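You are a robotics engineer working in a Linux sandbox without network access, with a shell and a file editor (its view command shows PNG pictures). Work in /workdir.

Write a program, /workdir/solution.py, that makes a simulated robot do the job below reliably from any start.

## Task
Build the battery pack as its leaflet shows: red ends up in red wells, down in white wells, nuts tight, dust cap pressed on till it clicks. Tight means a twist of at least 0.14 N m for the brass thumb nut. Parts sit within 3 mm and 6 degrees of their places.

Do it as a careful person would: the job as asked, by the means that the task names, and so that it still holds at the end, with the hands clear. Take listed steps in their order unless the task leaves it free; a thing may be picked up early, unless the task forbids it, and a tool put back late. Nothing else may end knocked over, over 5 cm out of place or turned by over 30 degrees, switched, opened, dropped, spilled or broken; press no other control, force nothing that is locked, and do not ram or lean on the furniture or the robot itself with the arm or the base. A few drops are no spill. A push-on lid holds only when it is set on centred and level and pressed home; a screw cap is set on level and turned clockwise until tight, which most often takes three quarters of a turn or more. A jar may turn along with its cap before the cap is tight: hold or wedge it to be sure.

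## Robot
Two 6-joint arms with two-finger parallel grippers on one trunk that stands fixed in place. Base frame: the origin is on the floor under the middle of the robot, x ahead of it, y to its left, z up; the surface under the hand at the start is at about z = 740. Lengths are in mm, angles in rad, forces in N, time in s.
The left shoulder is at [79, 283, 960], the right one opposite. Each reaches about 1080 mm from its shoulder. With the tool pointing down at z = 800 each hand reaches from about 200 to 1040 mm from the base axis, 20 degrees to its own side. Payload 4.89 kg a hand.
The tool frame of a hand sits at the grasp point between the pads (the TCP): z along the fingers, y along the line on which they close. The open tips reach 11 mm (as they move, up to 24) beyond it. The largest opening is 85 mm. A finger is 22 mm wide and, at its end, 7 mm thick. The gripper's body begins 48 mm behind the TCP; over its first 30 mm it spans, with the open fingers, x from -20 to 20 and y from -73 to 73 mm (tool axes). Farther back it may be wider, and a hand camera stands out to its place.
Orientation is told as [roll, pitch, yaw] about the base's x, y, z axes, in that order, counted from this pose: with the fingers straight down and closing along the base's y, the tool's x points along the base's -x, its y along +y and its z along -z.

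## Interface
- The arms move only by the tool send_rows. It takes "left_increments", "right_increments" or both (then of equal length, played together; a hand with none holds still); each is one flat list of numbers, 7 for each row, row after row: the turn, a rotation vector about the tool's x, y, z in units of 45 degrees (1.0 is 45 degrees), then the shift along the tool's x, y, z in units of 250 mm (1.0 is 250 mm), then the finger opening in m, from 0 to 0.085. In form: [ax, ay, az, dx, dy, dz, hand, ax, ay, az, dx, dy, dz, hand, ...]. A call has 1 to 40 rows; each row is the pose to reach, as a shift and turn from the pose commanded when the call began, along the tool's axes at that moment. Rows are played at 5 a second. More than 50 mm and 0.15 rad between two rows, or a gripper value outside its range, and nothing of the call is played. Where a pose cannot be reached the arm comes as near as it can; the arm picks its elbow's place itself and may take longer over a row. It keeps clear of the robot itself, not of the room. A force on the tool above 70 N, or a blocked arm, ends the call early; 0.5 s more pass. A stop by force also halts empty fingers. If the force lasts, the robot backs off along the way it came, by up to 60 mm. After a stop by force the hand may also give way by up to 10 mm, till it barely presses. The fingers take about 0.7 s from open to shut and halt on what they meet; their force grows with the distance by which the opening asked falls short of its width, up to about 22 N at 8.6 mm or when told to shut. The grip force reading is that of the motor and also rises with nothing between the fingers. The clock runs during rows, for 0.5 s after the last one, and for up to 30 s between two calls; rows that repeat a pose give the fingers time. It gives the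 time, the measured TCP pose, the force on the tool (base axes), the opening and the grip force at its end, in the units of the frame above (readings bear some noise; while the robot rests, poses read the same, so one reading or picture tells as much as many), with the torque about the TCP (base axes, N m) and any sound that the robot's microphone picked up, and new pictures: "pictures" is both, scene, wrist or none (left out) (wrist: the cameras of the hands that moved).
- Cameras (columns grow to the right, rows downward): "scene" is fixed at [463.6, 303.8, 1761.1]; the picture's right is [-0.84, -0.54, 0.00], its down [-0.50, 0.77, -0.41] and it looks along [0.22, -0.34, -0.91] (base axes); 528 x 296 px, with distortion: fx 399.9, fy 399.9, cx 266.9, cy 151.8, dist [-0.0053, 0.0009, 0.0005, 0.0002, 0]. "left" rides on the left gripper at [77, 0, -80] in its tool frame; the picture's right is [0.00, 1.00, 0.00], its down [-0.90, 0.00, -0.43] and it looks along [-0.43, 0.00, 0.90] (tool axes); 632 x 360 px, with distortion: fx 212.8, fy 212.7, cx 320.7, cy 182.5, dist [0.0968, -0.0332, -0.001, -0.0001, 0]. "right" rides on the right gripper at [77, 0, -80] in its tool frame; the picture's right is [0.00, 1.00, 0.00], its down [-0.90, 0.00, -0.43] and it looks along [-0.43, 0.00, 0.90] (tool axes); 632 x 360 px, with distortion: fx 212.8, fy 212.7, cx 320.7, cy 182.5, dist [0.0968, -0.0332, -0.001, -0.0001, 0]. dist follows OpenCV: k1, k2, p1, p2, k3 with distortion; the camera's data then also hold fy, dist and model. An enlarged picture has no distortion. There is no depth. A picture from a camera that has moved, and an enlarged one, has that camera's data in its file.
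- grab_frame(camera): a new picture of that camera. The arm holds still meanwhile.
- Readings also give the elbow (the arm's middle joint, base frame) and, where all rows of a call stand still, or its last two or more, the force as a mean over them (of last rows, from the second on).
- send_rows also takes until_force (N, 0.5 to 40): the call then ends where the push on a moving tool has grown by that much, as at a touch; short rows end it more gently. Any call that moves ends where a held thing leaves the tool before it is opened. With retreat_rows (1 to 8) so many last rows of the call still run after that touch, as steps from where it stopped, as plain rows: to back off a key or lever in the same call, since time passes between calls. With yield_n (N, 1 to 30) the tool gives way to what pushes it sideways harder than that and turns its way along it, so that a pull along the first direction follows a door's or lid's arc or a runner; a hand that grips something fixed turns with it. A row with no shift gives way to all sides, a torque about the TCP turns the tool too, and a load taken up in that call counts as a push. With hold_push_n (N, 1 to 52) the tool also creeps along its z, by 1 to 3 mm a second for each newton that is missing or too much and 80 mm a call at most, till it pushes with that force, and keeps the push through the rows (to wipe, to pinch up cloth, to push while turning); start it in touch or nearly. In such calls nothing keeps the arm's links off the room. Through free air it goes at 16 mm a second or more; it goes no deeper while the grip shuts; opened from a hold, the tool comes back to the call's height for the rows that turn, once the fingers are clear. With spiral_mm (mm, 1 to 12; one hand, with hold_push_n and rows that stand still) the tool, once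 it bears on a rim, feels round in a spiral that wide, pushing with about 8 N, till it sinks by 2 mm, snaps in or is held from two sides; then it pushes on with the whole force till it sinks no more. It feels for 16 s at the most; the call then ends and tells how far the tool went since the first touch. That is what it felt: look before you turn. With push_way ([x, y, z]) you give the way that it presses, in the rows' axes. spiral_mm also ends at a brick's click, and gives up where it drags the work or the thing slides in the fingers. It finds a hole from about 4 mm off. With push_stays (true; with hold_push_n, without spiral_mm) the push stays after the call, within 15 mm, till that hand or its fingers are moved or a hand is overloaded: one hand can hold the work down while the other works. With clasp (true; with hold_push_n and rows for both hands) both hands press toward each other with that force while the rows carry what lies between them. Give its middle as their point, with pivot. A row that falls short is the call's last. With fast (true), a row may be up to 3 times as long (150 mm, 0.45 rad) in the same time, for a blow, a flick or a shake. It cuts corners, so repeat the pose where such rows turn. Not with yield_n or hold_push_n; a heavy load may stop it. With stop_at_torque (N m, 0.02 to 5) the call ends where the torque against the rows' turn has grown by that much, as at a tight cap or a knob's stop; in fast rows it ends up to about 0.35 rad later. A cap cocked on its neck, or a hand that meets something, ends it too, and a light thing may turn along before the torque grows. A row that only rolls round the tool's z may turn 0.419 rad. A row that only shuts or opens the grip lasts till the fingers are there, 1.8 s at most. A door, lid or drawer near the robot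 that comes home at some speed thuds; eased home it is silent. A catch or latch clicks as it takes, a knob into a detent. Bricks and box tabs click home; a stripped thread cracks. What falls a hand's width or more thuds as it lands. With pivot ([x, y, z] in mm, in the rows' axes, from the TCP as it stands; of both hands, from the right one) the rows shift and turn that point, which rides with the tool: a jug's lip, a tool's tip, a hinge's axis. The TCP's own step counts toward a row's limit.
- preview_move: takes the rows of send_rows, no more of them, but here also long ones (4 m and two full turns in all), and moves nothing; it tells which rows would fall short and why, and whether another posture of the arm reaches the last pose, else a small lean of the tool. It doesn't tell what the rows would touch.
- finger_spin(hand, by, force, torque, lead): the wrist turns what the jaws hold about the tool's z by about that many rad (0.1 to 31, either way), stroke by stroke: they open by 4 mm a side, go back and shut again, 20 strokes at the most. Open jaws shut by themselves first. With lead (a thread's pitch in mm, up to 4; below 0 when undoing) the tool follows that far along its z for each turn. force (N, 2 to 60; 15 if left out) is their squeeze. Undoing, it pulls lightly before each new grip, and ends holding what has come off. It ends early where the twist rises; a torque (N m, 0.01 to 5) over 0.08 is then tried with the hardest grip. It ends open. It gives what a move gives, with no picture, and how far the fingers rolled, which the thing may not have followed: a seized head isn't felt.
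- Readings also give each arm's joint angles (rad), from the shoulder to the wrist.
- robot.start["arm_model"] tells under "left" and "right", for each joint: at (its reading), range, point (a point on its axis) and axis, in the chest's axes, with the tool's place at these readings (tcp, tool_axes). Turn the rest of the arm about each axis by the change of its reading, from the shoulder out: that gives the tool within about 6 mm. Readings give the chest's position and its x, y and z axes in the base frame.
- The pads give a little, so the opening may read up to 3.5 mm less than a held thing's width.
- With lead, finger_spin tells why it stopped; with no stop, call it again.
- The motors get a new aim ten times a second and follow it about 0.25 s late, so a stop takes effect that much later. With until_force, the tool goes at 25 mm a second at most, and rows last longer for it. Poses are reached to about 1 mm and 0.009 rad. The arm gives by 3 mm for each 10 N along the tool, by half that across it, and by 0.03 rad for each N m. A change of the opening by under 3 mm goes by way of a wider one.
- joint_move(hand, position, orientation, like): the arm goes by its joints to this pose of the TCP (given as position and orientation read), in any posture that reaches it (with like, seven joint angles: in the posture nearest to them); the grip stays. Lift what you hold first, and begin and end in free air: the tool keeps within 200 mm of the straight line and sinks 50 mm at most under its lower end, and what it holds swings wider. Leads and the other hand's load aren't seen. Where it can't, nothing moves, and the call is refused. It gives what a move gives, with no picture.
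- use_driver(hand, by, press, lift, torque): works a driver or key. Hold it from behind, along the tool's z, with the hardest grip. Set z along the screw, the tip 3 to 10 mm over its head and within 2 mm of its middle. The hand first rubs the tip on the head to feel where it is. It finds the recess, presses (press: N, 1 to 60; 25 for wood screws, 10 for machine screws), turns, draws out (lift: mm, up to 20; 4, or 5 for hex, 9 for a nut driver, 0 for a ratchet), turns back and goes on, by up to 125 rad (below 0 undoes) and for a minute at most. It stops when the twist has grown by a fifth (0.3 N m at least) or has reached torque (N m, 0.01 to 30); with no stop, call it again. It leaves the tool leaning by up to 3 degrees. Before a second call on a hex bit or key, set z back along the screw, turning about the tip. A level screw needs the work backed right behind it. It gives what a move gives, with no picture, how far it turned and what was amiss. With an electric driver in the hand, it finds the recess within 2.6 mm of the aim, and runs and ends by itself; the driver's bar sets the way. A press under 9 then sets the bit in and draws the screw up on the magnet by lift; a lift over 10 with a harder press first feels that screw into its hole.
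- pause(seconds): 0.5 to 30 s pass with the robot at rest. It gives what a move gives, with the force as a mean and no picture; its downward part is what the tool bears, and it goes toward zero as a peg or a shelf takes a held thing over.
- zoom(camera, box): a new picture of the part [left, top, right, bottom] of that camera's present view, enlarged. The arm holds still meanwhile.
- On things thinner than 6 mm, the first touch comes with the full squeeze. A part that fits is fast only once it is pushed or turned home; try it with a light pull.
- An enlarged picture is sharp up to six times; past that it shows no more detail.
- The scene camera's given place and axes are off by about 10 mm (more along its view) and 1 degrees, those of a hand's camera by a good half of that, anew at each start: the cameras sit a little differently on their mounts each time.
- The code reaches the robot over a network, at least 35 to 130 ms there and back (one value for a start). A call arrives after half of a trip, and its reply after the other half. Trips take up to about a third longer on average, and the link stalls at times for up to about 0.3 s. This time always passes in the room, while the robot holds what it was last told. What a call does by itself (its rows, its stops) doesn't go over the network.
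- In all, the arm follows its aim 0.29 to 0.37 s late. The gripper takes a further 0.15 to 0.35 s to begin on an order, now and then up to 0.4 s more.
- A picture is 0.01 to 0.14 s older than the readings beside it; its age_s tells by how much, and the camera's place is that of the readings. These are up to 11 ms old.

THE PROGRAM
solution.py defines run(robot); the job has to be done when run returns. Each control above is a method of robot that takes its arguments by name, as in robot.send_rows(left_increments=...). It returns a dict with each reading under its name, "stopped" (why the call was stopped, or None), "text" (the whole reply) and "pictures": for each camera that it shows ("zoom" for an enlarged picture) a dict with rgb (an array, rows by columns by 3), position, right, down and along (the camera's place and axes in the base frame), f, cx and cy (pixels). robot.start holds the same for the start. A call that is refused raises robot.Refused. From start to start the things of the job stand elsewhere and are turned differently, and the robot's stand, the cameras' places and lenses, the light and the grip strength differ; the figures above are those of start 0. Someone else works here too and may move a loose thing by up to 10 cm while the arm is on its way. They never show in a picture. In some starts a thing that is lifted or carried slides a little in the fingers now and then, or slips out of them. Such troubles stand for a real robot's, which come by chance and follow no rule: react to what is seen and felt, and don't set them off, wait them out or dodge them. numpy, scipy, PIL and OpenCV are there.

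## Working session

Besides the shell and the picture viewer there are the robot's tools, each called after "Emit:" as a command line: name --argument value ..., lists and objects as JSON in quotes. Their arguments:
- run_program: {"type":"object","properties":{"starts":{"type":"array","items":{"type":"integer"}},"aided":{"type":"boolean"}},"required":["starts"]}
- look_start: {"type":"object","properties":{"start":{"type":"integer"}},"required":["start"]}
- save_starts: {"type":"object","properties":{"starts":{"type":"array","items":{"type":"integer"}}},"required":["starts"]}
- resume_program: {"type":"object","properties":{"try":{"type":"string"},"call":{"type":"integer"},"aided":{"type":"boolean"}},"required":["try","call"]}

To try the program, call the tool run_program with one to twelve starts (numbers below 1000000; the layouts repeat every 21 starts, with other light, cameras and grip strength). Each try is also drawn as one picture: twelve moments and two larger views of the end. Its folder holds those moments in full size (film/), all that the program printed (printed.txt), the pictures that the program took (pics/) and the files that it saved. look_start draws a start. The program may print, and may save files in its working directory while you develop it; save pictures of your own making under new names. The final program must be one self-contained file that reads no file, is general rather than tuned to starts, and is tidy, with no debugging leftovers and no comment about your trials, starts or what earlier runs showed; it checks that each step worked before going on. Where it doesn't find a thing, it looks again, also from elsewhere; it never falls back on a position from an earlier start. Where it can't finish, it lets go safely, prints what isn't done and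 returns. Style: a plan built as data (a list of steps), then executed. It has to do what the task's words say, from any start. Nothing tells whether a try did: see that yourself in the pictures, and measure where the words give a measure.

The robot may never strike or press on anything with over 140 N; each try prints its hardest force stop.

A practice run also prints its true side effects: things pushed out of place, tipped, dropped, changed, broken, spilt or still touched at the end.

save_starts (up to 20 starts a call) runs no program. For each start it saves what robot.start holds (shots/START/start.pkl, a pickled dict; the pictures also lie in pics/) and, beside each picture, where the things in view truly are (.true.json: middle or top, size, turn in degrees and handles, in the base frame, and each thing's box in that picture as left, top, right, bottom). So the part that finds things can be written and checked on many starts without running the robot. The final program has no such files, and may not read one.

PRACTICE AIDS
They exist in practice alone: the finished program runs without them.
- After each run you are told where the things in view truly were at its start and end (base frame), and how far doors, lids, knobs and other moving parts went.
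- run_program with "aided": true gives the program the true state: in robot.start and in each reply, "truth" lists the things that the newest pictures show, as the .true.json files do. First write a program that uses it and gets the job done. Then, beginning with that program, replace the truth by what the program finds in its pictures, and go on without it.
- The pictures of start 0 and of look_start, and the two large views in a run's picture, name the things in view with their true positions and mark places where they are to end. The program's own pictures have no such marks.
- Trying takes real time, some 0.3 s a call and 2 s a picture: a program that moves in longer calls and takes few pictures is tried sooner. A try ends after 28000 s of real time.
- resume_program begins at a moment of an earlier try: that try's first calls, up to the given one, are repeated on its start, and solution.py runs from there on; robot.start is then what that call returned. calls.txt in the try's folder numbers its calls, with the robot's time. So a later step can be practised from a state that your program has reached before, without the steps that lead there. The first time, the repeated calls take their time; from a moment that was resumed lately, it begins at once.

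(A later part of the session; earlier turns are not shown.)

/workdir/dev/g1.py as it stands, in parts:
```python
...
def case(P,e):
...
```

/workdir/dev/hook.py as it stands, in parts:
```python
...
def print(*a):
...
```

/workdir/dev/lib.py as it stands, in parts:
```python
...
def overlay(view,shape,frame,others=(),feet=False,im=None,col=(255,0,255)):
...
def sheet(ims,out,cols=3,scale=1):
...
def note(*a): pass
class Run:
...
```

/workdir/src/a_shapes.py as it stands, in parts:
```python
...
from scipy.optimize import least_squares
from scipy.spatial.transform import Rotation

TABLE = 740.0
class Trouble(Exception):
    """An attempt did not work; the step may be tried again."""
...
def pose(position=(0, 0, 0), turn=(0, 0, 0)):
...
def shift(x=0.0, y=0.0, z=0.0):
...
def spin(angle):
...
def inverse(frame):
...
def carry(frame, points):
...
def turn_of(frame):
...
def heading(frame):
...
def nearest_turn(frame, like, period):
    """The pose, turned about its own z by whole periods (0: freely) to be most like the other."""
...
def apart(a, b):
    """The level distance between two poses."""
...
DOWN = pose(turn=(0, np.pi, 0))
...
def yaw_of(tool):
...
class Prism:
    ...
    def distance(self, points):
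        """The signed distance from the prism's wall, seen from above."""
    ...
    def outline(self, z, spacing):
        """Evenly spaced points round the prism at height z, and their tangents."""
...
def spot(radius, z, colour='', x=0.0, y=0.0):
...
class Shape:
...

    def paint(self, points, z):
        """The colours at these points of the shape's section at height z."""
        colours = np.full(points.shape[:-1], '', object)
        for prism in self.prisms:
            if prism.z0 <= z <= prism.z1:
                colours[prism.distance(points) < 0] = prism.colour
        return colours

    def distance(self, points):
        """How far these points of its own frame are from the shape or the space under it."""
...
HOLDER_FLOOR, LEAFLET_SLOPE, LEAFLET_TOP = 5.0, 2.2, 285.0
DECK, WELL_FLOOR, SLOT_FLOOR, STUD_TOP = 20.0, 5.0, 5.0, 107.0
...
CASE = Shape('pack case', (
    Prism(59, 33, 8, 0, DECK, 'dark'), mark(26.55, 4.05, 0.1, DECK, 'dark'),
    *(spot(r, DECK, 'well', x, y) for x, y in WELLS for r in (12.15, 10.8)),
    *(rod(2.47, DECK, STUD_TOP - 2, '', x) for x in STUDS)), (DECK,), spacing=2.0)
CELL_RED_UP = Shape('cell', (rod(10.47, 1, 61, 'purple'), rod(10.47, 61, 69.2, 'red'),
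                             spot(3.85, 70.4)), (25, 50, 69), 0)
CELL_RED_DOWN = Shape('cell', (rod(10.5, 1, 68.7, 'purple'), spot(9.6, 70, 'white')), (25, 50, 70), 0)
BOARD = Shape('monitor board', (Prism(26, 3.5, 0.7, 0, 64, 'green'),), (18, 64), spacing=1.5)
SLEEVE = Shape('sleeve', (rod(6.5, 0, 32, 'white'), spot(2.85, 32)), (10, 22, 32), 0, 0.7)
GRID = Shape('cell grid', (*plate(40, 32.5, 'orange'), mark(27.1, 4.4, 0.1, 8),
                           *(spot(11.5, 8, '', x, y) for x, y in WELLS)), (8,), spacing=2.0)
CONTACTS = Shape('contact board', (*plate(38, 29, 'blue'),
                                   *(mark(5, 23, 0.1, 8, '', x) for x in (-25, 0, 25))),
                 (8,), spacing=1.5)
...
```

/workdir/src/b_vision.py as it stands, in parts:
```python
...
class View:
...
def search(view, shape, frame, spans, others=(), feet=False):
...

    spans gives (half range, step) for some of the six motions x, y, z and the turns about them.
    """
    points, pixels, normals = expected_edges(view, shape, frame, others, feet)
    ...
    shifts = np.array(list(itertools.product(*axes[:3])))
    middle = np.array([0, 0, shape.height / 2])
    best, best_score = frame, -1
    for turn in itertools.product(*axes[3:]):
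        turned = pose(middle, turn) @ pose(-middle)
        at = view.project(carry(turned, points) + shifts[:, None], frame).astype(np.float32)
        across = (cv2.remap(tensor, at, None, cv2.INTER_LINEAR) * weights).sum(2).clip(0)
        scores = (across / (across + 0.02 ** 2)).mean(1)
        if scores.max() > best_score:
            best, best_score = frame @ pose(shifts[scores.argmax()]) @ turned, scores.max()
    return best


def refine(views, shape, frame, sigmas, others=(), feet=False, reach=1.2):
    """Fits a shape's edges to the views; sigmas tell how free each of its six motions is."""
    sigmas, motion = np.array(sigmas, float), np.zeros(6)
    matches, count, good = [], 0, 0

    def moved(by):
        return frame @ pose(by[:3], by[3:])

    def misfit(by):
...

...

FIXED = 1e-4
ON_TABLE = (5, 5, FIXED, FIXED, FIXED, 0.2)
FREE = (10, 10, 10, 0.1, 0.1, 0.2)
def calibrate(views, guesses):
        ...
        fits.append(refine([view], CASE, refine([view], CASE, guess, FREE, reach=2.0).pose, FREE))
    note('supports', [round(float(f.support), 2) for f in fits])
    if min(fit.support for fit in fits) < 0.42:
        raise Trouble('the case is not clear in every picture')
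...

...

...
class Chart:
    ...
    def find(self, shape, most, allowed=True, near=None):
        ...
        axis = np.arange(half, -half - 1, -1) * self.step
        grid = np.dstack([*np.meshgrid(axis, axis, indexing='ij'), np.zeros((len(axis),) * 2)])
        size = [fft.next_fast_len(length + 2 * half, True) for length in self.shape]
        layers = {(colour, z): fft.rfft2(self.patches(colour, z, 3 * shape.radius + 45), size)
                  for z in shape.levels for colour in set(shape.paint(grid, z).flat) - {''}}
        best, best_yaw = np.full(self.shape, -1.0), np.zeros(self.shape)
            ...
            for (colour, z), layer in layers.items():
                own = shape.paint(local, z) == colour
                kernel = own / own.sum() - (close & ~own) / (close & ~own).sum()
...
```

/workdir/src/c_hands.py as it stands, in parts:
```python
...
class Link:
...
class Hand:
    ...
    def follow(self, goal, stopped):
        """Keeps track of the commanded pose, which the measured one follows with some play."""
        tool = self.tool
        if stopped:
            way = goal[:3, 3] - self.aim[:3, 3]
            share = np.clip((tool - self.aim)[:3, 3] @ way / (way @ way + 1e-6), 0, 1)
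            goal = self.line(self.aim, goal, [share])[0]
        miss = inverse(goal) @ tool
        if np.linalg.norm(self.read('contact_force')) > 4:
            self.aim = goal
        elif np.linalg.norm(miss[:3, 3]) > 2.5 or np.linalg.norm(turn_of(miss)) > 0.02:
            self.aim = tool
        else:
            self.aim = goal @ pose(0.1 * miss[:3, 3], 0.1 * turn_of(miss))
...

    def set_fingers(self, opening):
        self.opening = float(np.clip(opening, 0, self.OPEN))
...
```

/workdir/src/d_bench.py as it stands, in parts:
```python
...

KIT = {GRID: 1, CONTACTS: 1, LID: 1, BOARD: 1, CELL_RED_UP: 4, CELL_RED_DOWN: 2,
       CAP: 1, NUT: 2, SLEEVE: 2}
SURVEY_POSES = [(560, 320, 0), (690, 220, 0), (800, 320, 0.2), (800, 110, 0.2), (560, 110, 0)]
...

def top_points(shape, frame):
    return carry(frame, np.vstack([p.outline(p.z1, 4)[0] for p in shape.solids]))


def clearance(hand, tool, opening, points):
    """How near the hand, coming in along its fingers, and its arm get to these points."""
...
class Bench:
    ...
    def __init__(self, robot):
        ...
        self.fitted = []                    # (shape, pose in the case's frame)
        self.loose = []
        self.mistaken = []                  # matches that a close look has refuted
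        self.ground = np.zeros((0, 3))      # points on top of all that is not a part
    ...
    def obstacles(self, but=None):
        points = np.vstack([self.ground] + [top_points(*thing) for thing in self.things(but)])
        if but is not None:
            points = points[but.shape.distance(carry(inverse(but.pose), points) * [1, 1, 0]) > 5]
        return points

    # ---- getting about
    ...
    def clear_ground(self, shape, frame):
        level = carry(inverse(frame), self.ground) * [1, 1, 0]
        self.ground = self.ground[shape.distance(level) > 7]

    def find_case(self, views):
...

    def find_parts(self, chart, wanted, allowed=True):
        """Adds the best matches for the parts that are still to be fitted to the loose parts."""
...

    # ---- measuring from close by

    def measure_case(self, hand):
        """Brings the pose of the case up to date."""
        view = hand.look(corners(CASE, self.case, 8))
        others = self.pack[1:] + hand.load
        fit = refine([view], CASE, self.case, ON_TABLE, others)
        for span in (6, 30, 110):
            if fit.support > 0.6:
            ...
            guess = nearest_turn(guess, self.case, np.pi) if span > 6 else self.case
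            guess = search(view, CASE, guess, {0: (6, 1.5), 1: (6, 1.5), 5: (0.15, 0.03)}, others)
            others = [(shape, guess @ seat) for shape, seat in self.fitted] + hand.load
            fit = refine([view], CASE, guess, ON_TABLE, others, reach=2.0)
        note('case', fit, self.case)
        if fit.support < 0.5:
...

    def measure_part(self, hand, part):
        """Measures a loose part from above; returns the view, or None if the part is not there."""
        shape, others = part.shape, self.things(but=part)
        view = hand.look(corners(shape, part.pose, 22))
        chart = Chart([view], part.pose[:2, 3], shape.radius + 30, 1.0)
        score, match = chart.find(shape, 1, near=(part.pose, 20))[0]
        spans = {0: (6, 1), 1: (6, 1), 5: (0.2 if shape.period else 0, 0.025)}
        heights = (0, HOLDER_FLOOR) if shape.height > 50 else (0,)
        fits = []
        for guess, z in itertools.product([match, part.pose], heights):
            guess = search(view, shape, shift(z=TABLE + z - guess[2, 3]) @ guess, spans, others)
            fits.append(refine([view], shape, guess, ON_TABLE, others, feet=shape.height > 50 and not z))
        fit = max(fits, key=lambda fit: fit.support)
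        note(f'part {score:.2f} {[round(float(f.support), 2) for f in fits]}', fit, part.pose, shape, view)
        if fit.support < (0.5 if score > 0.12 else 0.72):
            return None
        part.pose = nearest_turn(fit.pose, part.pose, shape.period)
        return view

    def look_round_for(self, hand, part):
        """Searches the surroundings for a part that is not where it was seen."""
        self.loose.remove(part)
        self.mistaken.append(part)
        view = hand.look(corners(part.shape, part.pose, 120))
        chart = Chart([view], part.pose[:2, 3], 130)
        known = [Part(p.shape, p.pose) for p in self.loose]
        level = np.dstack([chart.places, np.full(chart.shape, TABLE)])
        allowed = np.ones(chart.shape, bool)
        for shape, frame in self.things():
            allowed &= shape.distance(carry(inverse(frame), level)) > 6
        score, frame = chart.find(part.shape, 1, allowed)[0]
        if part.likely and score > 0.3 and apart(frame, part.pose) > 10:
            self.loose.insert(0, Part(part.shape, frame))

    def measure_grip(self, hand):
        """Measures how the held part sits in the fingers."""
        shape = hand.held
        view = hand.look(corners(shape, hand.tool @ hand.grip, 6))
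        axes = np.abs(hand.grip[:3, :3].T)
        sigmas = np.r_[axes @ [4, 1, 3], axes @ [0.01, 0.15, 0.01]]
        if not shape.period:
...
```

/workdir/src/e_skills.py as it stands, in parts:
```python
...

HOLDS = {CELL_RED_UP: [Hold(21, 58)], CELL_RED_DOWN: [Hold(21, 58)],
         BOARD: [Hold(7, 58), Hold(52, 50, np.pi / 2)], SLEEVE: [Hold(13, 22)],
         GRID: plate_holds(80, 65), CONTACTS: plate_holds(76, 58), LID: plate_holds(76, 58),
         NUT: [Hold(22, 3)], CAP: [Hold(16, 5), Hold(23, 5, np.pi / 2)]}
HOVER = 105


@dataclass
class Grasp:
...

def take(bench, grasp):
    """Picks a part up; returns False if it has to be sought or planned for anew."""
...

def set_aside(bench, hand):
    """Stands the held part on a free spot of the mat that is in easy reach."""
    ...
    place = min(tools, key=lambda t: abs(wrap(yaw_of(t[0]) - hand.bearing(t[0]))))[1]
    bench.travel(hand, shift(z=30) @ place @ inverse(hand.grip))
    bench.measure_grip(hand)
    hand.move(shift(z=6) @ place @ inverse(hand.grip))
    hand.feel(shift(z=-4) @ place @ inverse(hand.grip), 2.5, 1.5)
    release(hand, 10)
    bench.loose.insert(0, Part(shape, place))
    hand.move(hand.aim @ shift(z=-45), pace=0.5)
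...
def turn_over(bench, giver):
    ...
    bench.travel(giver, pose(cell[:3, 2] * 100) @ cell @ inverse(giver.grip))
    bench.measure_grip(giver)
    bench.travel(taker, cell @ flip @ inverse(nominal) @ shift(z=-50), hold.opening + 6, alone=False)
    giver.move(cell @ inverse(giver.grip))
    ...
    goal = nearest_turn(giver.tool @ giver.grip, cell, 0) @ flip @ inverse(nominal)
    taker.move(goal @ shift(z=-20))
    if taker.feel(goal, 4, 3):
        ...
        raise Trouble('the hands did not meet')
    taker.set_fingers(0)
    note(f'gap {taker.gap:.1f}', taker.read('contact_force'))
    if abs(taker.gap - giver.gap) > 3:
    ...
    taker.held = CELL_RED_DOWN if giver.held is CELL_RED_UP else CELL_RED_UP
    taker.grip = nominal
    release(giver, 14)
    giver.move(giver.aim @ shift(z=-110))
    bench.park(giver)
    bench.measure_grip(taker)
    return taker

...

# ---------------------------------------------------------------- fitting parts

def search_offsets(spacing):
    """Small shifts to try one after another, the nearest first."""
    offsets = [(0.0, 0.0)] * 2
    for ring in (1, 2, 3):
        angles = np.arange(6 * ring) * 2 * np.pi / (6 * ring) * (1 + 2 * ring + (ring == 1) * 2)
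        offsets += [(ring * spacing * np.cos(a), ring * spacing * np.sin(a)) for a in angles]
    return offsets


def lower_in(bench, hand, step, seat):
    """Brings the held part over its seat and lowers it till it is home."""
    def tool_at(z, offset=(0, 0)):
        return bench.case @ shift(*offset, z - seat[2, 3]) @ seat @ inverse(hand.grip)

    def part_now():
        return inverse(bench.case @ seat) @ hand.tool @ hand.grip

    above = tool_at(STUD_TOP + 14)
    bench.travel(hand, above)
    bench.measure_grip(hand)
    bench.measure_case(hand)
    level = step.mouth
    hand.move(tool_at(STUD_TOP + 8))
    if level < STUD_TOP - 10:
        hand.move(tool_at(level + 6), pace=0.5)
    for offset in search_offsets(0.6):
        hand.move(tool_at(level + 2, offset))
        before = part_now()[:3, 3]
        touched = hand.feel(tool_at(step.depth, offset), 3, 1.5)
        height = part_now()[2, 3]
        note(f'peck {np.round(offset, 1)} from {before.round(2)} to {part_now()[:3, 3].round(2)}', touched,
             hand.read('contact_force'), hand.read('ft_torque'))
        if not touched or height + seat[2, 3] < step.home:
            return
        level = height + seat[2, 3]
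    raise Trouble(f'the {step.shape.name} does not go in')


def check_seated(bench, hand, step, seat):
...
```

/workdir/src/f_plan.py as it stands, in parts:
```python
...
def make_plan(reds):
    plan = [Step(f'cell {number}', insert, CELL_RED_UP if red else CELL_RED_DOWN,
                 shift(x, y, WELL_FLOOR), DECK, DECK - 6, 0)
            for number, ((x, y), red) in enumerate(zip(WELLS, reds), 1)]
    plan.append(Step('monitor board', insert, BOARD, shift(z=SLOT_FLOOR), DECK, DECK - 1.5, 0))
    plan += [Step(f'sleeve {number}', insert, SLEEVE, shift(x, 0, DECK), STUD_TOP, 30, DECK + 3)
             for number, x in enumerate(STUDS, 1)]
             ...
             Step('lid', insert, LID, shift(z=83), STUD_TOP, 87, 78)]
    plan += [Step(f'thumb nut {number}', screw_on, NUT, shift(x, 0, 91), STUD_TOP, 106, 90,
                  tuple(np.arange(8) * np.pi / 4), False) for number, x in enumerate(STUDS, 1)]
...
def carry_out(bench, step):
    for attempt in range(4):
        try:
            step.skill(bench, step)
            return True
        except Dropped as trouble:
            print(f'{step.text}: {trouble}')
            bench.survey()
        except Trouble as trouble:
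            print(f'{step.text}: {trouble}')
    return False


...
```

Emit:
resume_program --try "009_start0" --call 456

```text
start 0: the program ran to its end; ended at 1028 s after 48 calls; force stops 0; side effects: none; picture: runs/010_start0/film.png
truly, at the start (base frame, mm): pack case middle [592.0, -43.0, 793.0], turned -91.0 degrees; purple cell middle [705.0, 77.0, 775.0], turned 111.0 degrees; purple cell middle [647.0, 202.0, 780.0], turned -40.0 degrees; purple cell middle [921.0, 244.0, 775.0], turned -111.0 degrees; purple cell middle [699.0, 254.0, 780.0], turned 60.0 degrees; purple cell middle [804.0, -11.0, 775.0], turned 31.0 degrees; purple cell middle [699.0, -34.0, 775.0], turned 39.0 degrees; green monitor board middle [857.0, 269.0, 777.0], turned -85.0 degrees; white sleeve middle [761.0, 32.0, 756.0], turned 12.0 degrees; white sleeve middle [800.0, 97.0, 756.0], turned -84.0 degrees; orange cell grid middle [718.0, -152.0, 744.0], turned -103.0 degrees; blue contact board middle [744.0, -332.0, 744.0], turned 40.0 degrees; grey pack lid middle [590.0, -225.0, 748.0], turned 33.0 degrees; brass thumb nut middle [854.0, -117.0, 746.0], turned 68.0 degrees; brass thumb nut middle [615.0, -323.0, 746.0], turned 56.0 degrees; red dust cap middle [681.0, 34.0, 747.0], turned 137.0 degrees
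truly, at the end (base frame, mm): pack case middle [592.0, -42.0, 793.0], turned -91.0 degrees; purple cell middle [575.0, -16.0, 780.0], turned 36.0 degrees; purple cell middle [615.0, -20.0, 788.0], turned -111.0 degrees; purple cell middle [609.0, -42.0, 780.0], turned 158.0 degrees; purple cell middle [574.0, -41.0, 780.0], turned -34.0 degrees; purple cell middle [725.0, -24.0, 775.0], turned 57.0 degrees; purple cell middle [573.0, -66.0, 780.0], turned -22.0 degrees; green monitor board middle [857.0, 269.0, 777.0], turned -85.0 degrees; white sleeve middle [761.0, 32.0, 756.0], turned 12.0 degrees; white sleeve middle [593.0, 6.0, 776.0], turned -158.0 degrees; orange cell grid middle [594.0, -41.0, 819.0], turned -111.0 degrees; blue contact board middle [743.0, -259.0, 744.0], turned 47.0 degrees; grey pack lid middle [590.0, -225.0, 748.0], turned 33.0 degrees; brass thumb nut middle [593.0, 6.0, 837.0], turned 106.0 degrees; brass thumb nut middle [615.0, -323.0, 746.0], turned 56.0 degrees; red dust cap middle [681.0, 34.0, 747.0], turned 137.0 degrees
```

```bash
cd /workdir && cut -c1-700 runs/010_start0/log.txt; cat runs/010_start0/printed.txt | head
```

```text
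   0.0 c456 == thumb nut 1
   0.0 c456 grasp right thumb nut at [ 852. -116.] cost 0.1 yaw 0.26 lean 0 w 22
 812.5 c459 #1 v0 part 0.89 [0.87, 0.85] sup 0.87/134 at [ 854.69 -116.53  740.  ] d [ 2.69 -0.53 -0.  ] [-0.    0.   -2.05]
 816.1 c462 #2 v1 near sup 0.76/268 at [ 854.69 -116.71  740.  ] d [-0.   -0.18 -0.  ] [-0.  0.  0.]
 821.1 c465 gap 21.6
 829.5 c470 #3 v2 grip sup 0.71/125 at [594.12   6.63 859.74] d [ 0.91  0.15 -0.99] [-0.07  2.15  0.  ]
 829.5 c471 #4 v3 case sup 0.73/174 at [591.92 -42.62 740.  ] d [-0.25  0.49 -0.  ] [ 0.   -0.    0.33]
 835.4 c474 peck [0. 0.] from [ 0.15  0.07 17.55] to [0.64 0.15 6.15] True [ 0.1  1.1 -1.2] [-0.03  0.01 -0.02]
 838.3 c477 #5 v4 nut sup 0.87/134 at [592.     5.77 834.92] d [0.01 0.54 3.92] [-0.  0.  0.]
 905.5 c479 time_s: 905.5 | right_position: [592.4, 6.0, 860.7] | right_orientation: [0.005, -0.012, -2.185] | right_contact_force: [0.6, 0.3, 0.7] | right_mean force: [0.1, -0.08, -0.03] | right_ft_torque: [0.0, -0.02, 0.01] | right_finger_gap: 33.9 | right_finger_force: 0.1 | fingers rolled: 18.675 | strokes: 7 ['stopped', 'text', 'time_s', 'left_position', 'left_orientation', 'left_contact_force', 'left_mean force', 'left_ft_torque', 'left_finger_gap', 'left_finger_force', 'left_joint angles', 'left_elbow', 'right_position', 'right_orientation', 'right_contact_force', 'right_mean force', 'right_ft_torque', 'right_finger_gap', 'right_finger_force', 'right_joint angles', 'right_elbow', 'che
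 905.5 c480 #6 v5 nut sup 0.95/113 at [592.     5.03 832.78] d [-0.51  0.02  1.78] [-0. -0.  0.]
 968.0 c481 time_s: 968.0 | right_position: [592.9, 6.7, 858.4] | right_orientation: [-0.007, -0.012, -2.187] | right_contact_force: [0.6, 0.8, -0.4] | right_mean force: [0.08, -0.03, 0.06] | right_ft_torque: [-0.02, 0.02, -0.01] | right_finger_gap: 33.9 | right_finger_force: 0.0 | fingers rolled: 15.708 | strokes: 6 ['stopped', 'text', 'time_s', 'left_position', 'left_orientation', 'left_contact_force', 'left_mean force', 'left_ft_torque', 'left_finger_gap', 'left_finger_force', 'left_joint angles', 'left_elbow', 'right_position', 'right_orientation', 'right_contact_force', 'right_mean force', 'right_ft_torque', 'right_finger_gap', 'right_finger_force', 'right_joint angles', 'right_elbow', 
 968.0 c482 #7 v6 nut sup 0.91/117 at [592.03   5.72 831.47] d [-0.01  0.49  0.46] [ 0. -0. -0.]
 993.1 c483 STOP the twist at the wrist rose to the torque asked for
 993.1 c483 time_s: 993.1 | right_position: [592.6, 6.6, 858.0] | right_orientation: [-0.014, -0.005, -1.053] | right_contact_force: [1.0, 0.0, -0.3] | right_mean force: [-0.05, 0.02, 0.04] | right_ft_torque: [0.0, 0.0, -0.01] | right_finger_gap: 33.9 | right_finger_force: 0.1 | fingers rolled: 2.234 | strokes: 3 | stopped: the twist at the wrist rose to the torque asked for ['stopped', 'text', 'time_s', 'left_position', 'left_orientation', 'left_contact_force', 'left_mean force', 'left_ft_torque', 'left_finger_gap', 'left_finger_force', 'left_joint angles', 'left_elbow', 'right_position', 'right_orientation', 'right_contact_force', 'right_mean force', 'right_ft_torque', 'right_finger_gap', 
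 993.1 c484 #8 v7 nut sup 0.93/120 at [592.39   6.07 831.31] d [0.5  0.48 0.31] [0. 0. 0.]
1004.5 c487 0 1.887 [0.02 0.02 0.06] [-0.1  0.6 -0.4] 22.0
1005.8 c488 1 1.786 [-0.03  0.    0.06] [ 0.3 -0.4  0. ] 22.0
1007.2 c489 2 1.688 [0.01 0.02 0.07] [0.5 0.7 0.5] 22.0
1008.6 c490 3 1.588 [-0.03 -0.02  0.13] [ 0.   0.3 -0.8] 22.0
1009.9 c491 4 1.487 [ 0.02 -0.01  0.11] [0.3 0.2 0.9] 21.7
1011.3 c492 5 1.384 [-0.03  0.02  0.09] [ 0.3 -0.2  0.3] 22.0
1012.7 c493 6 1.286 [0.04 0.02 0.08] [-0.6  0.1 -0.8] 22.0
1014.0 c494 7 1.187 [0.   0.01 0.11] [ 0.2 -0.5 -0.2] 22.0
1015.4 c495 8 1.084 [0.03 0.02 0.11] [ 0.3 -1.2  0.5] 22.0
1016.8 c496 9 0.988 [-0.01  0.01  0.08] [0.  0.5 0.2] 22.0
1018.1 c497 10 0.886 [0.   0.03 0.13] [ 1.1 -0.6 -0.4] 22.0
1019.5 c498 11 0.785 [ 0.04 -0.05  0.12] [-0.6 -0.4 -0.4] 22.0
1020.9 c499 12 0.683 [-0.01  0.    0.06] [ 1.1  0.1 -0.2] 21.7
1022.3 c500 13 0.583 [ 0.02 -0.04  0.09] [ 0.9 -0.7 -0.6] 22.0
1027.4 c504 #9 v8 case sup 0.80/181 at [591.77 -41.68 740.  ] d [0.94 0.15 0.  ] [ 0.    0.   -0.69]
1027.4 c504 == thumb nut 2
1027.4 c504 real 1011 cpu 4
```

```bash
cd /workdir/dev && cat > t6.py <<'EOF'
from lib import *
ims=[]
for name,i,shape in [('009_start1',62,CELL_RED_UP),('009_start2',56,BOARD)]:
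    R=Run(name);v=R[i];g=v.e['grip'];exp=v.tool@g
    axes=np.abs(g[:3,:3].T);sig=np.r_[axes@[4,1,3],axes@[0.01,0.15,0.01]]
    res=[]
    for th in np.radians(np.arange(-30,31,3)):
        c=shift(z=18)@pose(turn=(0,th,0))@shift(z=-18)
        f=v.tool@c@g
        f=search(v,shape,f,{axes[:,0].argmax():(12,1),2:(12,1)},feet=True)
        fit=refine([v],shape,f,sig,feet=True)
        d=inverse(v.tool)@fit.pose@inverse(g)
        res.append((round(float(fit.support),2),fit.count,np.round(carry(d,(0,0,18))-(0,0,18),1),np.round(carry(d,carry(g,(0,0,shape.height/2)))-carry(g,(0,0,shape.height/2)),1),np.degrees(turn_of(d)).round(1),fit))
    res.sort(key=lambda r:-r[0])
    for r in res[:6]: print(r[:5])
    ims+=[overlay(v,shape,exp,feet=True),overlay(v,shape,res[0][5].pose,feet=True)]
sheet(ims,'../v/a.png',2)
EOF
python3 t6.py
```

```text
(0.72, 261, array([-0.5, -0.3,  0.1]), array([-3.8, -0.3, -0.1]), array([-0.1, -6.8, -0. ]))
(0.71, 261, array([-0.5, -0.3,  0. ]), array([-3.5, -0.3, -0.1]), array([ 0. , -6.3, -0. ]))
(0.71, 261, array([-0.4, -0.4, -0. ]), array([-3.4, -0.4, -0.2]), array([ 0. , -6.1, -0. ]))
(0.65, 262, array([-0.3, -0.3, -0.2]), array([-2.8, -0.3, -0.3]), array([-0.1, -5.2, -0. ]))
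(0.6, 273, array([-6.1, -0.1,  5.1]), array([-5.9, -0.2,  5.1]), array([0.2, 0.5, 0. ]))
(0.6, 244, array([ 2. , -0.2, -2.2]), array([ 5. ,  0. , -2.4]), array([-0.5,  6.1,  0. ]))
(0.82, 134, array([-3.2,  0.4,  0.2]), array([-1.7,  0.2,  0.1]), array([0.3, 2.7, 0.1]))
(0.81, 26, array([  1.2,   0.4, -10.2]), array([-15.4,   0.3, -14. ]), array([  0.1, -29.6,   0. ]))
(0.8, 152, array([ 8.5,  0.4, -7.1]), array([ 4.7,  0.3, -7.2]), array([ 0.2, -6.6, -0.1]))
(0.79, 148, array([ 9.1,  0.4, -1.5]), array([ 0.2,  0.2, -2.5]), array([  0.3, -15.4,  -0.2]))
(0.77, 146, array([-0.7,  0.5, -1.2]), array([-0.4,  0.2, -1.3]), array([ 0.5,  0.4, -0.4]))
(0.76, 153, array([ 7. ,  0.5, -6.1]), array([ 3.8,  0.3, -6.1]), array([ 0.3, -5.5, -0.2]))
```

View /workdir/v/a.png

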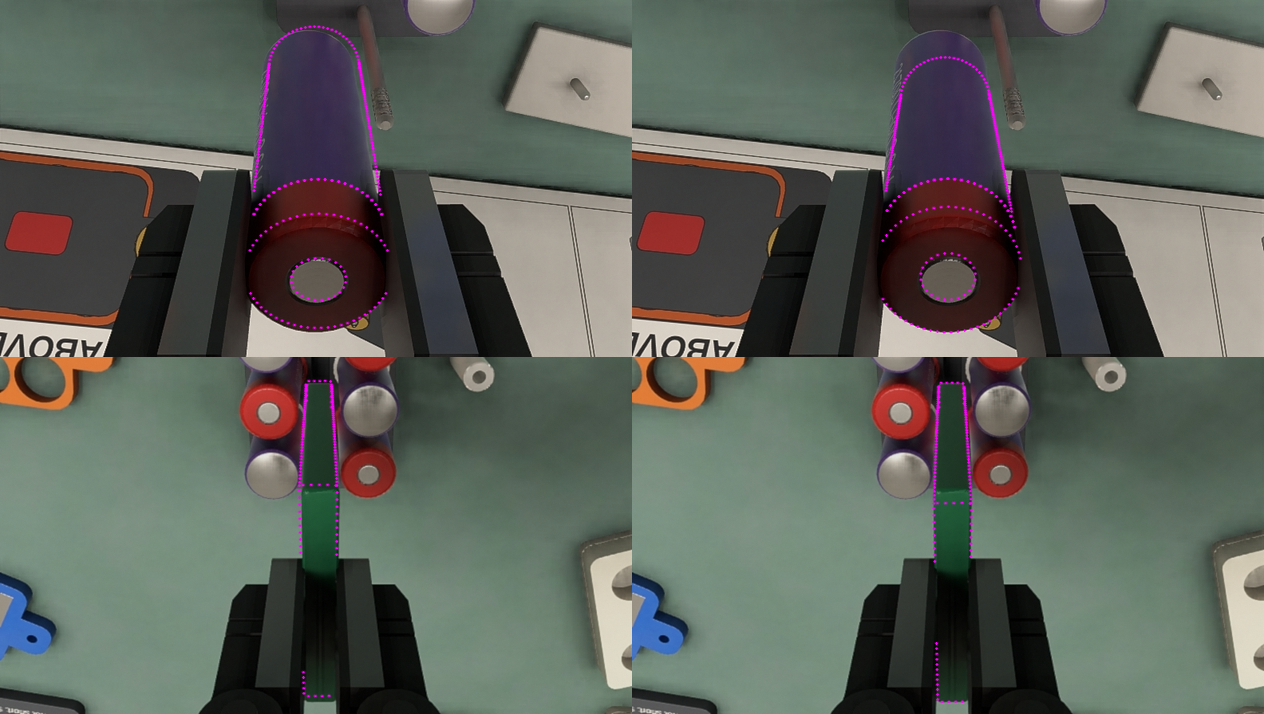

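```bash
cd /workdir
cp -r src src_009 && python3 - <<'EOF'
def sub(f,a,b):
    s=open(f).read(); assert s.count(a)==1,(f,a,s.count(a)); open(f,'w').write(s.replace(a,b))
A='src/a_shapes.py'
sub(A,"from scipy.spatial.transform","from scipy.spatial import ConvexHull\nfrom scipy.spatial.transform")
sub(A,'''    def paint(self, points, z):
        """The colours at these points of the shape's section at height z."""
        colours = np.full(points.shape[:-1], '', object)
        for prism in self.prisms:
            if prism.z0 <= z <= prism.z1:
                colours[prism.distance(points) < 0] = prism.colour
        return colours
''','''    def paint(self, points):
        """The colours at these points of its own frame."""
        colours = np.full(points.shape[:-1], '', object)
        for prism in self.prisms:
            level = (points[..., 2] > prism.z0 - 0.01) & (points[..., 2] < prism.z1 + 0.01)
            colours[level & (prism.distance(points) < 0)] = prism.colour
        return colours

    @cached_property
    def skin(self):
        """Points all round the shape's walls."""
        return np.vstack([p.outline(z, 4)[0] for p in self.solids
                          for z in np.linspace(p.z0, p.z1, 2 + int((p.z1 - p.z0) / 20))])

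    def middle(self, frame):
        """A level frame in the middle of the shape."""
        return pose(carry(frame, (0, 0, self.height / 2)))

    def beside(self, frame, points):
        """How far these points are from the shape at this pose, seen from above."""
        sides = ConvexHull(carry(frame, self.skin)[:, :2]).equations.astype(np.float32)
        return (np.float32(points[..., :2]) @ sides[:, :2].T + sides[:, 2]).max(-1)
''')
B='src/b_vision.py'
sub(B,'''    spans gives (half range, step) for some of the six motions x, y, z and the turns about them.
''','''    spans gives (half range, step) for some of the motions along and about the base's x, y and z.
''')
sub(B,'''    middle = np.array([0, 0, shape.height / 2])
    best, best_score = frame, -1
    for turn in itertools.product(*axes[3:]):
        turned = pose(middle, turn) @ pose(-middle)
        at = view.project(carry(turned, points) + shifts[:, None], frame).astype(np.float32)
''','''    middle = shape.middle(frame)
    best, best_score = frame, -1
    for turn in itertools.product(*axes[3:]):
        turned = middle @ pose(turn=turn) @ inverse(middle) @ frame
        at = view.project(carry(turned, points) + shifts[:, None]).astype(np.float32)
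''')
sub(B,"frame @ pose(shifts[scores.argmax()]) @ turned, scores.max()","pose(shifts[scores.argmax()]) @ turned, scores.max()")
sub(B,'''def refine(views, shape, frame, sigmas, others=(), feet=False, reach=1.2):
    """Fits a shape's edges to the views; sigmas tell how free each of its six motions is."""
    sigmas, motion = np.array(sigmas, float), np.zeros(6)
    matches, count, good = [], 0, 0

    def moved(by):
        return frame @ pose(by[:3], by[3:])
''','''def refine(views, shape, frame, sigmas, others=(), feet=False, reach=1.2, axes=None):
    """Fits a shape's edges to the views; sigmas tell how freely it moves along and about the axes."""
    sigmas, motion = np.array(sigmas, float), np.zeros(6)
    axes = shape.middle(frame) if axes is None else axes
    start = inverse(axes) @ frame
    matches, count, good = [], 0, 0

    def moved(by):
        return axes @ pose(by[:3], by[3:]) @ start
''')
sub(B,'''        grid = np.dstack([*np.meshgrid(axis, axis, indexing='ij'), np.zeros((len(axis),) * 2)])
''','''        grid = np.dstack([*np.meshgrid(axis, axis, indexing='ij'), np.zeros((len(axis),) * 2)])
        up = np.array([0, 0, 1.0])
''')
sub(B,"set(shape.paint(grid, z).flat)","set(shape.paint(grid + z * up).flat)")
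sub(B,"own = shape.paint(local, z) == colour","own = shape.paint(local + z * up) == colour")
sub(B,"note('supports', [round(float(f.support), 2) for f in fits])\n    ","")

C='src/c_hands.py'
sub(C,'''        tool = self.tool
        if stopped:
            way = goal[:3, 3] - self.aim[:3, 3]
            share = np.clip((tool - self.aim)[:3, 3] @ way / (way @ way + 1e-6), 0, 1)
            goal = self.line(self.aim, goal, [share])[0]
        miss = inverse(goal) @ tool
        if np.linalg.norm(self.read('contact_force')) > 4:
            self.aim = goal
        elif np.linalg.norm(miss[:3, 3]) > 2.5 or np.linalg.norm(turn_of(miss)) > 0.02:
            self.aim = tool
''','''        miss = inverse(goal) @ self.tool
        if stopped:
            self.aim = self.tool
        elif np.linalg.norm(self.read('contact_force')) > 4:
            self.aim = goal
        elif np.linalg.norm(miss[:3, 3]) > 2.5 or np.linalg.norm(turn_of(miss)) > 0.02:
            self.aim = self.tool
''')
sub(C,'''    def set_fingers(self, opening):''','''    def push(self):
        """The force on the resting tool."""
        self.link.do('pause', seconds=0.5)
        return self.read('mean force')

    def set_fingers(self, opening):''')

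D='src/d_bench.py'
sub(D,'''def top_points(shape, frame):
    return carry(frame, np.vstack([p.outline(p.z1, 4)[0] for p in shape.solids]))


''','')
sub(D,'''        points = np.vstack([self.ground] + [top_points(*thing) for thing in self.things(but)])
        if but is not None:
            points = points[but.shape.distance(carry(inverse(but.pose), points) * [1, 1, 0]) > 5]
        return points
''','''        ground = self.ground[but.shape.beside(but.pose, self.ground) > 5] if but else self.ground
        return np.vstack([ground] + [carry(frame, shape.skin) for shape, frame in self.things(but)])
''')
sub(D,'''        level = carry(inverse(frame), self.ground) * [1, 1, 0]
        self.ground = self.ground[shape.distance(level) > 7]
''','''        self.ground = self.ground[shape.beside(frame, self.ground) > 7]
''')
s=open(D).read()
i=s.index("    def find_parts(");j=s.index("    # ---- measuring from close by")
s=s[:i]+'''    def find_parts(self, chart, allowed):
        """Notes the best matches for the parts that are still to be fitted as the loose parts."""
        self.loose = []
        allowed = allowed & (CASE.beside(self.case, chart.places) > 6)
        for shapes, count in KIT:
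            count -= sum(fitted in shapes for fitted, _ in self.fitted)
            matches = [(score * 0.7 ** sum(p.shape in shapes and apart(p.pose, frame) < 10
                                           for p in self.mistaken), Part(shape, frame))
                       for shape in shapes if count for score, frame in chart.find(shape, 8, allowed)]
            found = []
            for score, part in sorted(matches, key=lambda match: -match[0]):
                if score > 0.1 and all(apart(part.pose, other.pose) > 15 for other in found):
                    part.likely = len(found) < count
                    found.append(part)
                    if part.likely:
                        allowed = allowed & (part.shape.beside(part.pose, chart.places) > 6)
            self.loose += found[:count + 3]

'''+s[j:]
i=s.index("    def measure_part(")
s=s[:i]+'''    def measure_part(self, hand, part):
        """Measures a loose part from above: the view and a pose for each height it may stand at."""
        others = self.things(but=part)
        view = hand.look(corners(part.shape, part.pose, 22))
        chart = Chart([view], part.pose[:2, 3], part.shape.radius + 30, 1.0)
        score, match = chart.find(part.shape, 1, near=(part.pose, 20))[0]
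        if part.shape in CELLS:
            red = view.share('red', spot(7, 70).outline(70, 1.0)[0], match)
            part.shape = CELL_RED_UP if red > 0.5 else CELL_RED_DOWN
        shape = part.shape
        spans = {0: (6, 1), 1: (6, 1), 5: (0.2 if shape.period else 0, 0.025)}
        fits = []
        for z in (0, HOLDER_FLOOR) if shape.height > 50 else (0,):
            guesses = [search(view, shape, shift(z=TABLE + z - guess[2, 3]) @ guess, spans, others)
                       for guess in (match, part.pose)]
            fits.append(best_of(refine([view], shape, guess, ON_TABLE, others) for guess in guesses))
        fit = best_of(fits)
        note(f'part {score:.2f} {[round(float(f.support), 2) for f in fits]}', fit, part.pose, shape, view)
        if fit.support < (0.5 if score > 0.12 else 0.72):
            return view, []
        poses = [nearest_turn(f.pose, part.pose, shape.period) for f in fits]
        part.pose = nearest_turn(fit.pose, part.pose, shape.period)
        return view, poses

    def look_round_for(self, hand, part):
        """Searches the surroundings for a part that is not where it was seen."""
        self.loose.remove(part)
        self.mistaken.append(part)
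        view = hand.look(corners(part.shape, part.pose, 120))
        chart = Chart([view], part.pose[:2, 3], 130)
        allowed = np.all([shape.beside(frame, chart.places) > 6 for shape, frame in self.things()], 0)
        score, frame = chart.find(part.shape, 1, allowed)[0]
        if part.likely and score > 0.3 and apart(frame, part.pose) > 10:
            self.loose.insert(0, Part(part.shape, frame))

    def grip_holds(self, hand):
        """Whether the held part still sits in the fingers as it was gripped."""
        view = hand.look(corners(hand.held, hand.tool @ hand.grip, 6))
        expected = view.tool @ hand.grip
        fit = refine([view], hand.held, expected, (2, 2, FIXED, FIXED, FIXED, FIXED), self.pack,
                     feet=True, axes=view.tool)
        note('grip', fit, expected, hand.held, view)
        return fit.support > 0.45 and np.linalg.norm((fit.pose - expected)[:3, 3]) < 1.5

    def sits_at(self, hand, shape, seat):
        """Whether the hand's camera shows a part at this seat of the case."""
        self.measure_case(hand, [(shape, seat)])
        expected = self.case @ seat
        view = hand.look(corners(shape, expected, 8))
        axes = shape.middle(expected)
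        axes = axes @ spin(np.arctan2(*(view.frame - axes)[1::-1, 3]))
        guesses = [expected, search(view, shape, expected, {0: (1, 1), 1: (1, 1), 2: (16, 1)}, self.pack)]
        fit = best_of(refine([view], shape, shift(z=guess[2, 3] - expected[2, 3]) @ expected,
                             (FIXED, 1, 5, FIXED, FIXED, 0.02), self.pack, axes=axes) for guess in guesses)
        note('seated', fit, expected, shape, view)
        return fit.support > 0.45 and abs(fit.pose[2, 3] - expected[2, 3]) < 4
'''
open(D,'w').write(s)
sub(D,'''KIT = {GRID: 1, CONTACTS: 1, LID: 1, BOARD: 1, CELL_RED_UP: 4, CELL_RED_DOWN: 2,
       CAP: 1, NUT: 2, SLEEVE: 2}''','''CELLS = (CELL_RED_UP, CELL_RED_DOWN)
KIT = [((GRID,), 1), ((CONTACTS,), 1), ((LID,), 1), ((BOARD,), 1), (CELLS, 6),
       ((CAP,), 1), ((NUT,), 2), ((SLEEVE,), 2)]''')
sub(D,'''        self.loose = []
        self.find_parts(chart, KIT, ~chart.taken_from(wide, leaflets))''','''        self.find_parts(chart, ~chart.taken_from(wide, leaflets))''')
sub(D,'''    def measure_case(self, hand):
        """Brings the pose of the case up to date."""
        view = hand.look(corners(CASE, self.case, 8))
        others = self.pack[1:] + hand.load
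        fit = refine([view], CASE, self.case, ON_TABLE, others)
''','''    def measure_case(self, hand, extra=()):
        """Brings the pose of the case up to date; extra parts may sit in it beside the fitted ones."""
        def others(case):
            return [(shape, case @ seat) for shape, seat in [*self.fitted, *extra]] + hand.load

        view = hand.look(corners(CASE, self.case, 8))
        fit = refine([view], CASE, self.case, ON_TABLE, others(self.case))
''')
sub(D,'''            guess = search(view, CASE, guess, {0: (6, 1.5), 1: (6, 1.5), 5: (0.15, 0.03)}, others)
            others = [(shape, guess @ seat) for shape, seat in self.fitted] + hand.load
            fit = refine([view], CASE, guess, ON_TABLE, others, reach=2.0)
''','''            spans = {0: (6, 1.5), 1: (6, 1.5), 5: (0.15, 0.03)}
            guess = search(view, CASE, guess, spans, others(guess))
            fit = refine([view], CASE, guess, ON_TABLE, others(guess), reach=2.0)
''')
sub(B,'''FIXED = 1e-4
''','''def best_of(fits):
    return max(fits, key=lambda fit: fit.support)


FIXED = 1e-4
''')

E='src/e_skills.py'
sub(E,'''HOLDS = {CELL_RED_UP: [Hold(21, 58)], CELL_RED_DOWN: [Hold(21, 58)],
         BOARD: [Hold(7, 58), Hold(52, 50, np.pi / 2)], SLEEVE: [Hold(13, 22)],''','''HOLDS = {CELL_RED_UP: [Hold(21, 51)], CELL_RED_DOWN: [Hold(21, 51)],
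         BOARD: [Hold(7, 58.5), Hold(52, 50, np.pi / 2)], SLEEVE: [Hold(13, 12)],''')
s=open(E).read()
i=s.index("def take(");j=s.index("def set_aside(")
s=s[:i]+'''def squared(grip):
    """A measured grip as the closing pads leave it: centred, and turned only about their line."""
    pitch = np.arctan2(grip[0, 2], grip[2, 2])
    upright = pose(turn=(0, -pitch, 0)) @ grip
    turn = np.round(heading(upright) / (np.pi / 2)) * np.pi / 2
    return pose(grip[:3, 3] * (1, 0, 1), (0, pitch, 0)) @ spin(turn)


def take(bench, grasp):
    """Picks a part up; returns False if it has to be sought or planned for anew."""
    hand, part, hold = grasp.hand, grasp.part, grasp.hold
    shape, planned = part.shape, part.pose
    bench.travel(hand, hand.within_reach(grasp.tool @ shift(z=-HOVER)), Hand.OPEN)
    first, poses = bench.measure_part(hand, part)
    if not poses:
        bench.look_round_for(hand, part)
        return False
    if part.shape is not shape or apart(planned, part.pose) > 8 or not hand.reaches(grasp.tool):
        return False
    bite = shape.height - hold.tips
    hand.move(hand.within_reach(grasp.tool @ shift(z=-bite - 45)), opening=hold.opening)
    hand.move(grasp.tool @ shift(z=-bite - 12))
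    second = hand.look(corners(shape, part.pose, 8))
    fit = best_of(refine([first, second], shape, guess, ON_TABLE, bench.things(but=part), reach=2.0)
                  for guess in poses)
    near = refine([second], shape, fit.pose, ON_TABLE, bench.things(but=part))
    note(f'near {fit.support:.2f} {(near.pose - fit.pose)[:2, 3]}', near, part.pose, shape, second)
    if near.support < 0.45:
        return False
    part.pose = nearest_turn(fit.pose, part.pose, shape.period)
    hand.move(grasp.tool @ shift(z=-bite - 5))
    if hand.feel(grasp.tool, 4, 3) and (inverse(hand.aim) @ grasp.tool)[2, 3] > 2.5:
        hand.move(hand.aim @ shift(z=-bite - 10))
        raise Trouble(f'the fingers met something beside the {shape.name}')
    grip = squared(inverse(hand.tool) @ part.pose @ spin(grasp.turn))
    hand.set_fingers(0)
    note(f'gap {hand.gap:.1f}', grip[:3, 3], (inverse(hand.tool) @ part.pose)[:3, 3])
    if not hold.width - 4.5 < hand.gap < hold.width + 2:
        hand.set_fingers(hold.opening)
        hand.move(hand.aim @ shift(z=-bite - 10))
        raise Trouble(f'the fingers did not close on the {shape.name}')
    hand.held, hand.grip = shape, grip
    bench.loose.remove(part)
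    bench.clear_ground(shape, part.pose)
    hand.move(shift(z=20) @ hand.aim, pace=0.3)
    return True


def release(hand, widen):
    hand.held = None
    hand.set_fingers(hand.gap + widen)


'''+s[j:]
i=s.index("# ---------------------------------------------------------------- fitting parts")
s=s[:i]+'''# ---------------------------------------------------------------- fitting parts

def search_offsets(spacing):
    """Small shifts to try one after another, the nearest first."""
    offsets = [np.zeros(2)] * 2
    for radius, count in ((spacing, 5), (2 * spacing, 9)):
        angles = np.arange(count) * 4 * np.pi / count
        offsets += list(radius * np.c_[np.cos(angles), np.sin(angles)])
    return offsets


def lower_in(bench, hand, step, seat):
    """Brings the held part over its seat and lowers it, by touch, till it is in."""
    def tool_at(z, offset=(0, 0)):
        return bench.case @ shift(*offset, z - seat[2, 3]) @ seat @ inverse(hand.grip)

    def foot():
        return (inverse(bench.case) @ hand.tool @ hand.grip)[:3, 3]

    bench.travel(hand, tool_at(CARRY))
    if not bench.grip_holds(hand) and not bench.regrasps:
        raise Trouble(f'the {step.shape.name} has slid in the fingers')
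    bench.measure_case(hand)
    hand.move(tool_at(CARRY - 2))
    if hand.feel(tool_at(step.mouth + 4), 4, 4):
        raise Trouble(f'the {step.shape.name} met something above its place')
    offsets = search_offsets(0.7)
    offset, level = offsets.pop(0), step.mouth
    for _ in range(24):
        hand.move(tool_at(level + 2, offset))
        before = foot()
        touched = hand.feel(tool_at(step.depth, offset), 3, 1.5)
        level = foot()[2]
        note(f'peck {offset.round(1)} from {(before - seat[:3, 3]).round(2)} to {(foot() - seat[:3, 3]).round(2)}', touched,
             hand.read('contact_force'), hand.read('ft_torque'))
        if not touched or level < step.home:
            return
        if level < step.mouth - 2:
            rub = (hand.push() @ bench.case[:3, :3])[:2]
            offset = (foot() - seat[:3, 3])[:2] + 0.5 * rub / max(1, np.linalg.norm(rub))
            note('rub', rub)
        elif offsets and level < step.mouth + 4:
            offset = offsets.pop(0)
        else:
            break
    raise Trouble(f'the {step.shape.name} does not go in')


def let_go_and_check(bench, hand, step, seat):
    """Lets go of a part, looks at it from above and notes it as fitted."""
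    if hand.held:
        release(hand, 5)
    hand.move(shift(z=25) @ hand.aim, pace=0.4)
    hand.move(bench.lifted(hand, hand.aim))
    hand.set_fingers(Hand.OPEN)
    if not bench.sits_at(hand, step.shape, seat):
        note('NOT SEATED')
    bench.fitted.append((step.shape, seat))


def insert(bench, step):
    hand, seat = fetch(bench, step)
    lower_in(bench, hand, step, seat)
    let_go_and_check(bench, hand, step, seat)


def screw_on(bench, step):
    hand, seat = fetch(bench, step)
    lower_in(bench, hand, step, seat)
    release(hand, 8)
    place = (bench.case @ seat)[:3, 3] + (0, 0, THREAD_LENGTH)
    hand.move(pose(place, (0, 0, yaw_of(hand.aim))) @ HOLDS[NUT][0].tool(0))
    for _ in range(5):
        reply = hand.link.do('finger_spin', hand=hand.name, by=31, force=15, torque=TWIST, lead=PITCH)
        hand.aim, hand.opening = hand.tool, hand.gap
        note('spin', reply.get('fingers rolled'), reply['stopped'], reply['text'][-200:].splitlines()[-3:], hand.tool[:3, 3])
        if reply['stopped']:
            break
    probe(bench, hand)
    let_go_and_check(bench, hand, step, seat)


def press_on(bench, step):
    hand, seat = fetch(bench, step)
    lower_in(bench, hand, step, seat)
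    hand.feel(shift(z=-15) @ hand.aim, 25, 1)
    note('pressed', (inverse(bench.case @ seat) @ hand.tool @ hand.grip)[:3, 3], hand.read('contact_force'))
    let_go_and_check(bench, hand, step, seat)
'''
s=s.replace("HOVER = 105\n","HOVER = 105\nCARRY = STUD_TOP + 14\nTHREAD_LENGTH, PITCH, TWIST = 4.5, 0.8, 0.2\n")
open(E,'w').write(s)
sub(E,'''    bench.travel(hand, shift(z=30) @ place @ inverse(hand.grip))
    bench.measure_grip(hand)
    hand.move(shift(z=6) @ place @ inverse(hand.grip))
    hand.feel(shift(z=-4) @ place @ inverse(hand.grip), 2.5, 1.5)
    release(hand, 10)
''','''    bench.travel(hand, shift(z=25) @ place @ inverse(hand.grip))
    hand.feel(shift(z=-4) @ place @ inverse(hand.grip), 2.5, 1.5)
    release(hand, 11)
''')
sub(E,'''    bench.measure_grip(giver)
    bench.travel(taker''','''    bench.travel(taker''')
sub(E,'''    bench.measure_grip(giver)
    goal =''','''    bench.grip_holds(giver)
    goal =''')
sub(E,"taker.move(goal @ shift(z=-20))","taker.move(goal @ shift(z=-30))")
sub(E,'''    taker.set_fingers(0)
''','''    grip = inverse(taker.tool) @ giver.tool @ giver.grip @ flip
    taker.set_fingers(0)
''')
sub(E,'''    taker.grip = nominal
    release(giver, 14)''','''    taker.grip = squared(nearest_turn(grip, nominal, 0))
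    release(giver, 15)''')
sub(E,'''    bench.park(giver)
    bench.measure_grip(taker)
''','''    bench.park(giver)
''')
sub(D,"        self.mistaken = []  ","        self.regrasps = 0\n        self.mistaken = []  ")
F='src/f_plan.py'
sub(F,"shift(x, y, WELL_FLOOR), DECK, DECK - 6, 0)","shift(x, y, WELL_FLOOR), DECK, DECK - 4, DECK - 6.5)")
sub(F,"DECK, DECK - 1.5, 0))","DECK, DECK - 1.3, DECK - 4))")
sub(F,"STUD_TOP, 30, DECK + 3)","STUD_TOP, 45, DECK + 8)")
sub(F,"STUD_TOP, 106, 90,","STUD_TOP, 100, 94,")
sub(F,'''    for attempt in range(4):
        try:
            step.skill(bench, step)
            return True
        except Dropped as trouble:
            print(f'{step.text}: {trouble}')
            bench.survey()
        except Trouble as trouble:
            print(f'{step.text}: {trouble}')
    return False
''','''    bench.regrasps, trouble = 0, None
    for attempt in range(5):
        try:
            if isinstance(trouble, Dropped):
                bench.survey()
            for hand in bench.hands:
                if hand.held:
                    hand.feel(bench.lifted(hand, hand.aim), 10, 4)
                    set_aside(bench, hand)
                    bench.regrasps += 1
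            step.skill(bench, step)
            return True
        except Trouble as error:
            trouble = error
            print(f'{step.text}: {trouble}')
    return False
''')
EOF
cat > dev/probe.py <<'EOF'
def probe(bench, hand):
    hand.move(pose(hand.aim[:3, 3], (0, 0, hand.bearing(hand.aim) + 1.0)) @ DOWN)
    hand.set_fingers(0)
    out = []
    for k in range(10):
        hand.play([hand.aim @ spin(0.04)] * 2)
        t = np.mean([hand.link.do('pause', seconds=0.5)[hand.name + '_ft_torque'][2] for _ in range(3)])
        out.append(round(float(t), 3))
        if abs(t) > 0.24: break
    note('probe', out, hand.gap, hand.read('finger_force'))
    hand.set_fingers(32)
EOF
python3 mk.py hook probe; cd dev; cat > t7.py <<'EOF'
from lib import *
for sh in HOLDS:
    for h in HOLDS[sh]:
        for lean in (0,0.3,-0.6):
            g=inverse(h.tool(lean));n=pose((0.3,0.4,0.1),(0.01,0.01,0.01))@g
            d=inverse(g)@squared(n)
            assert np.linalg.norm(d[:3,3])<1.5 and np.linalg.norm(turn_of(d))<0.02,(sh.name,lean,d)
print('ok')
EOF
python3 t7.py
```

```text
1625 lines
ok
```

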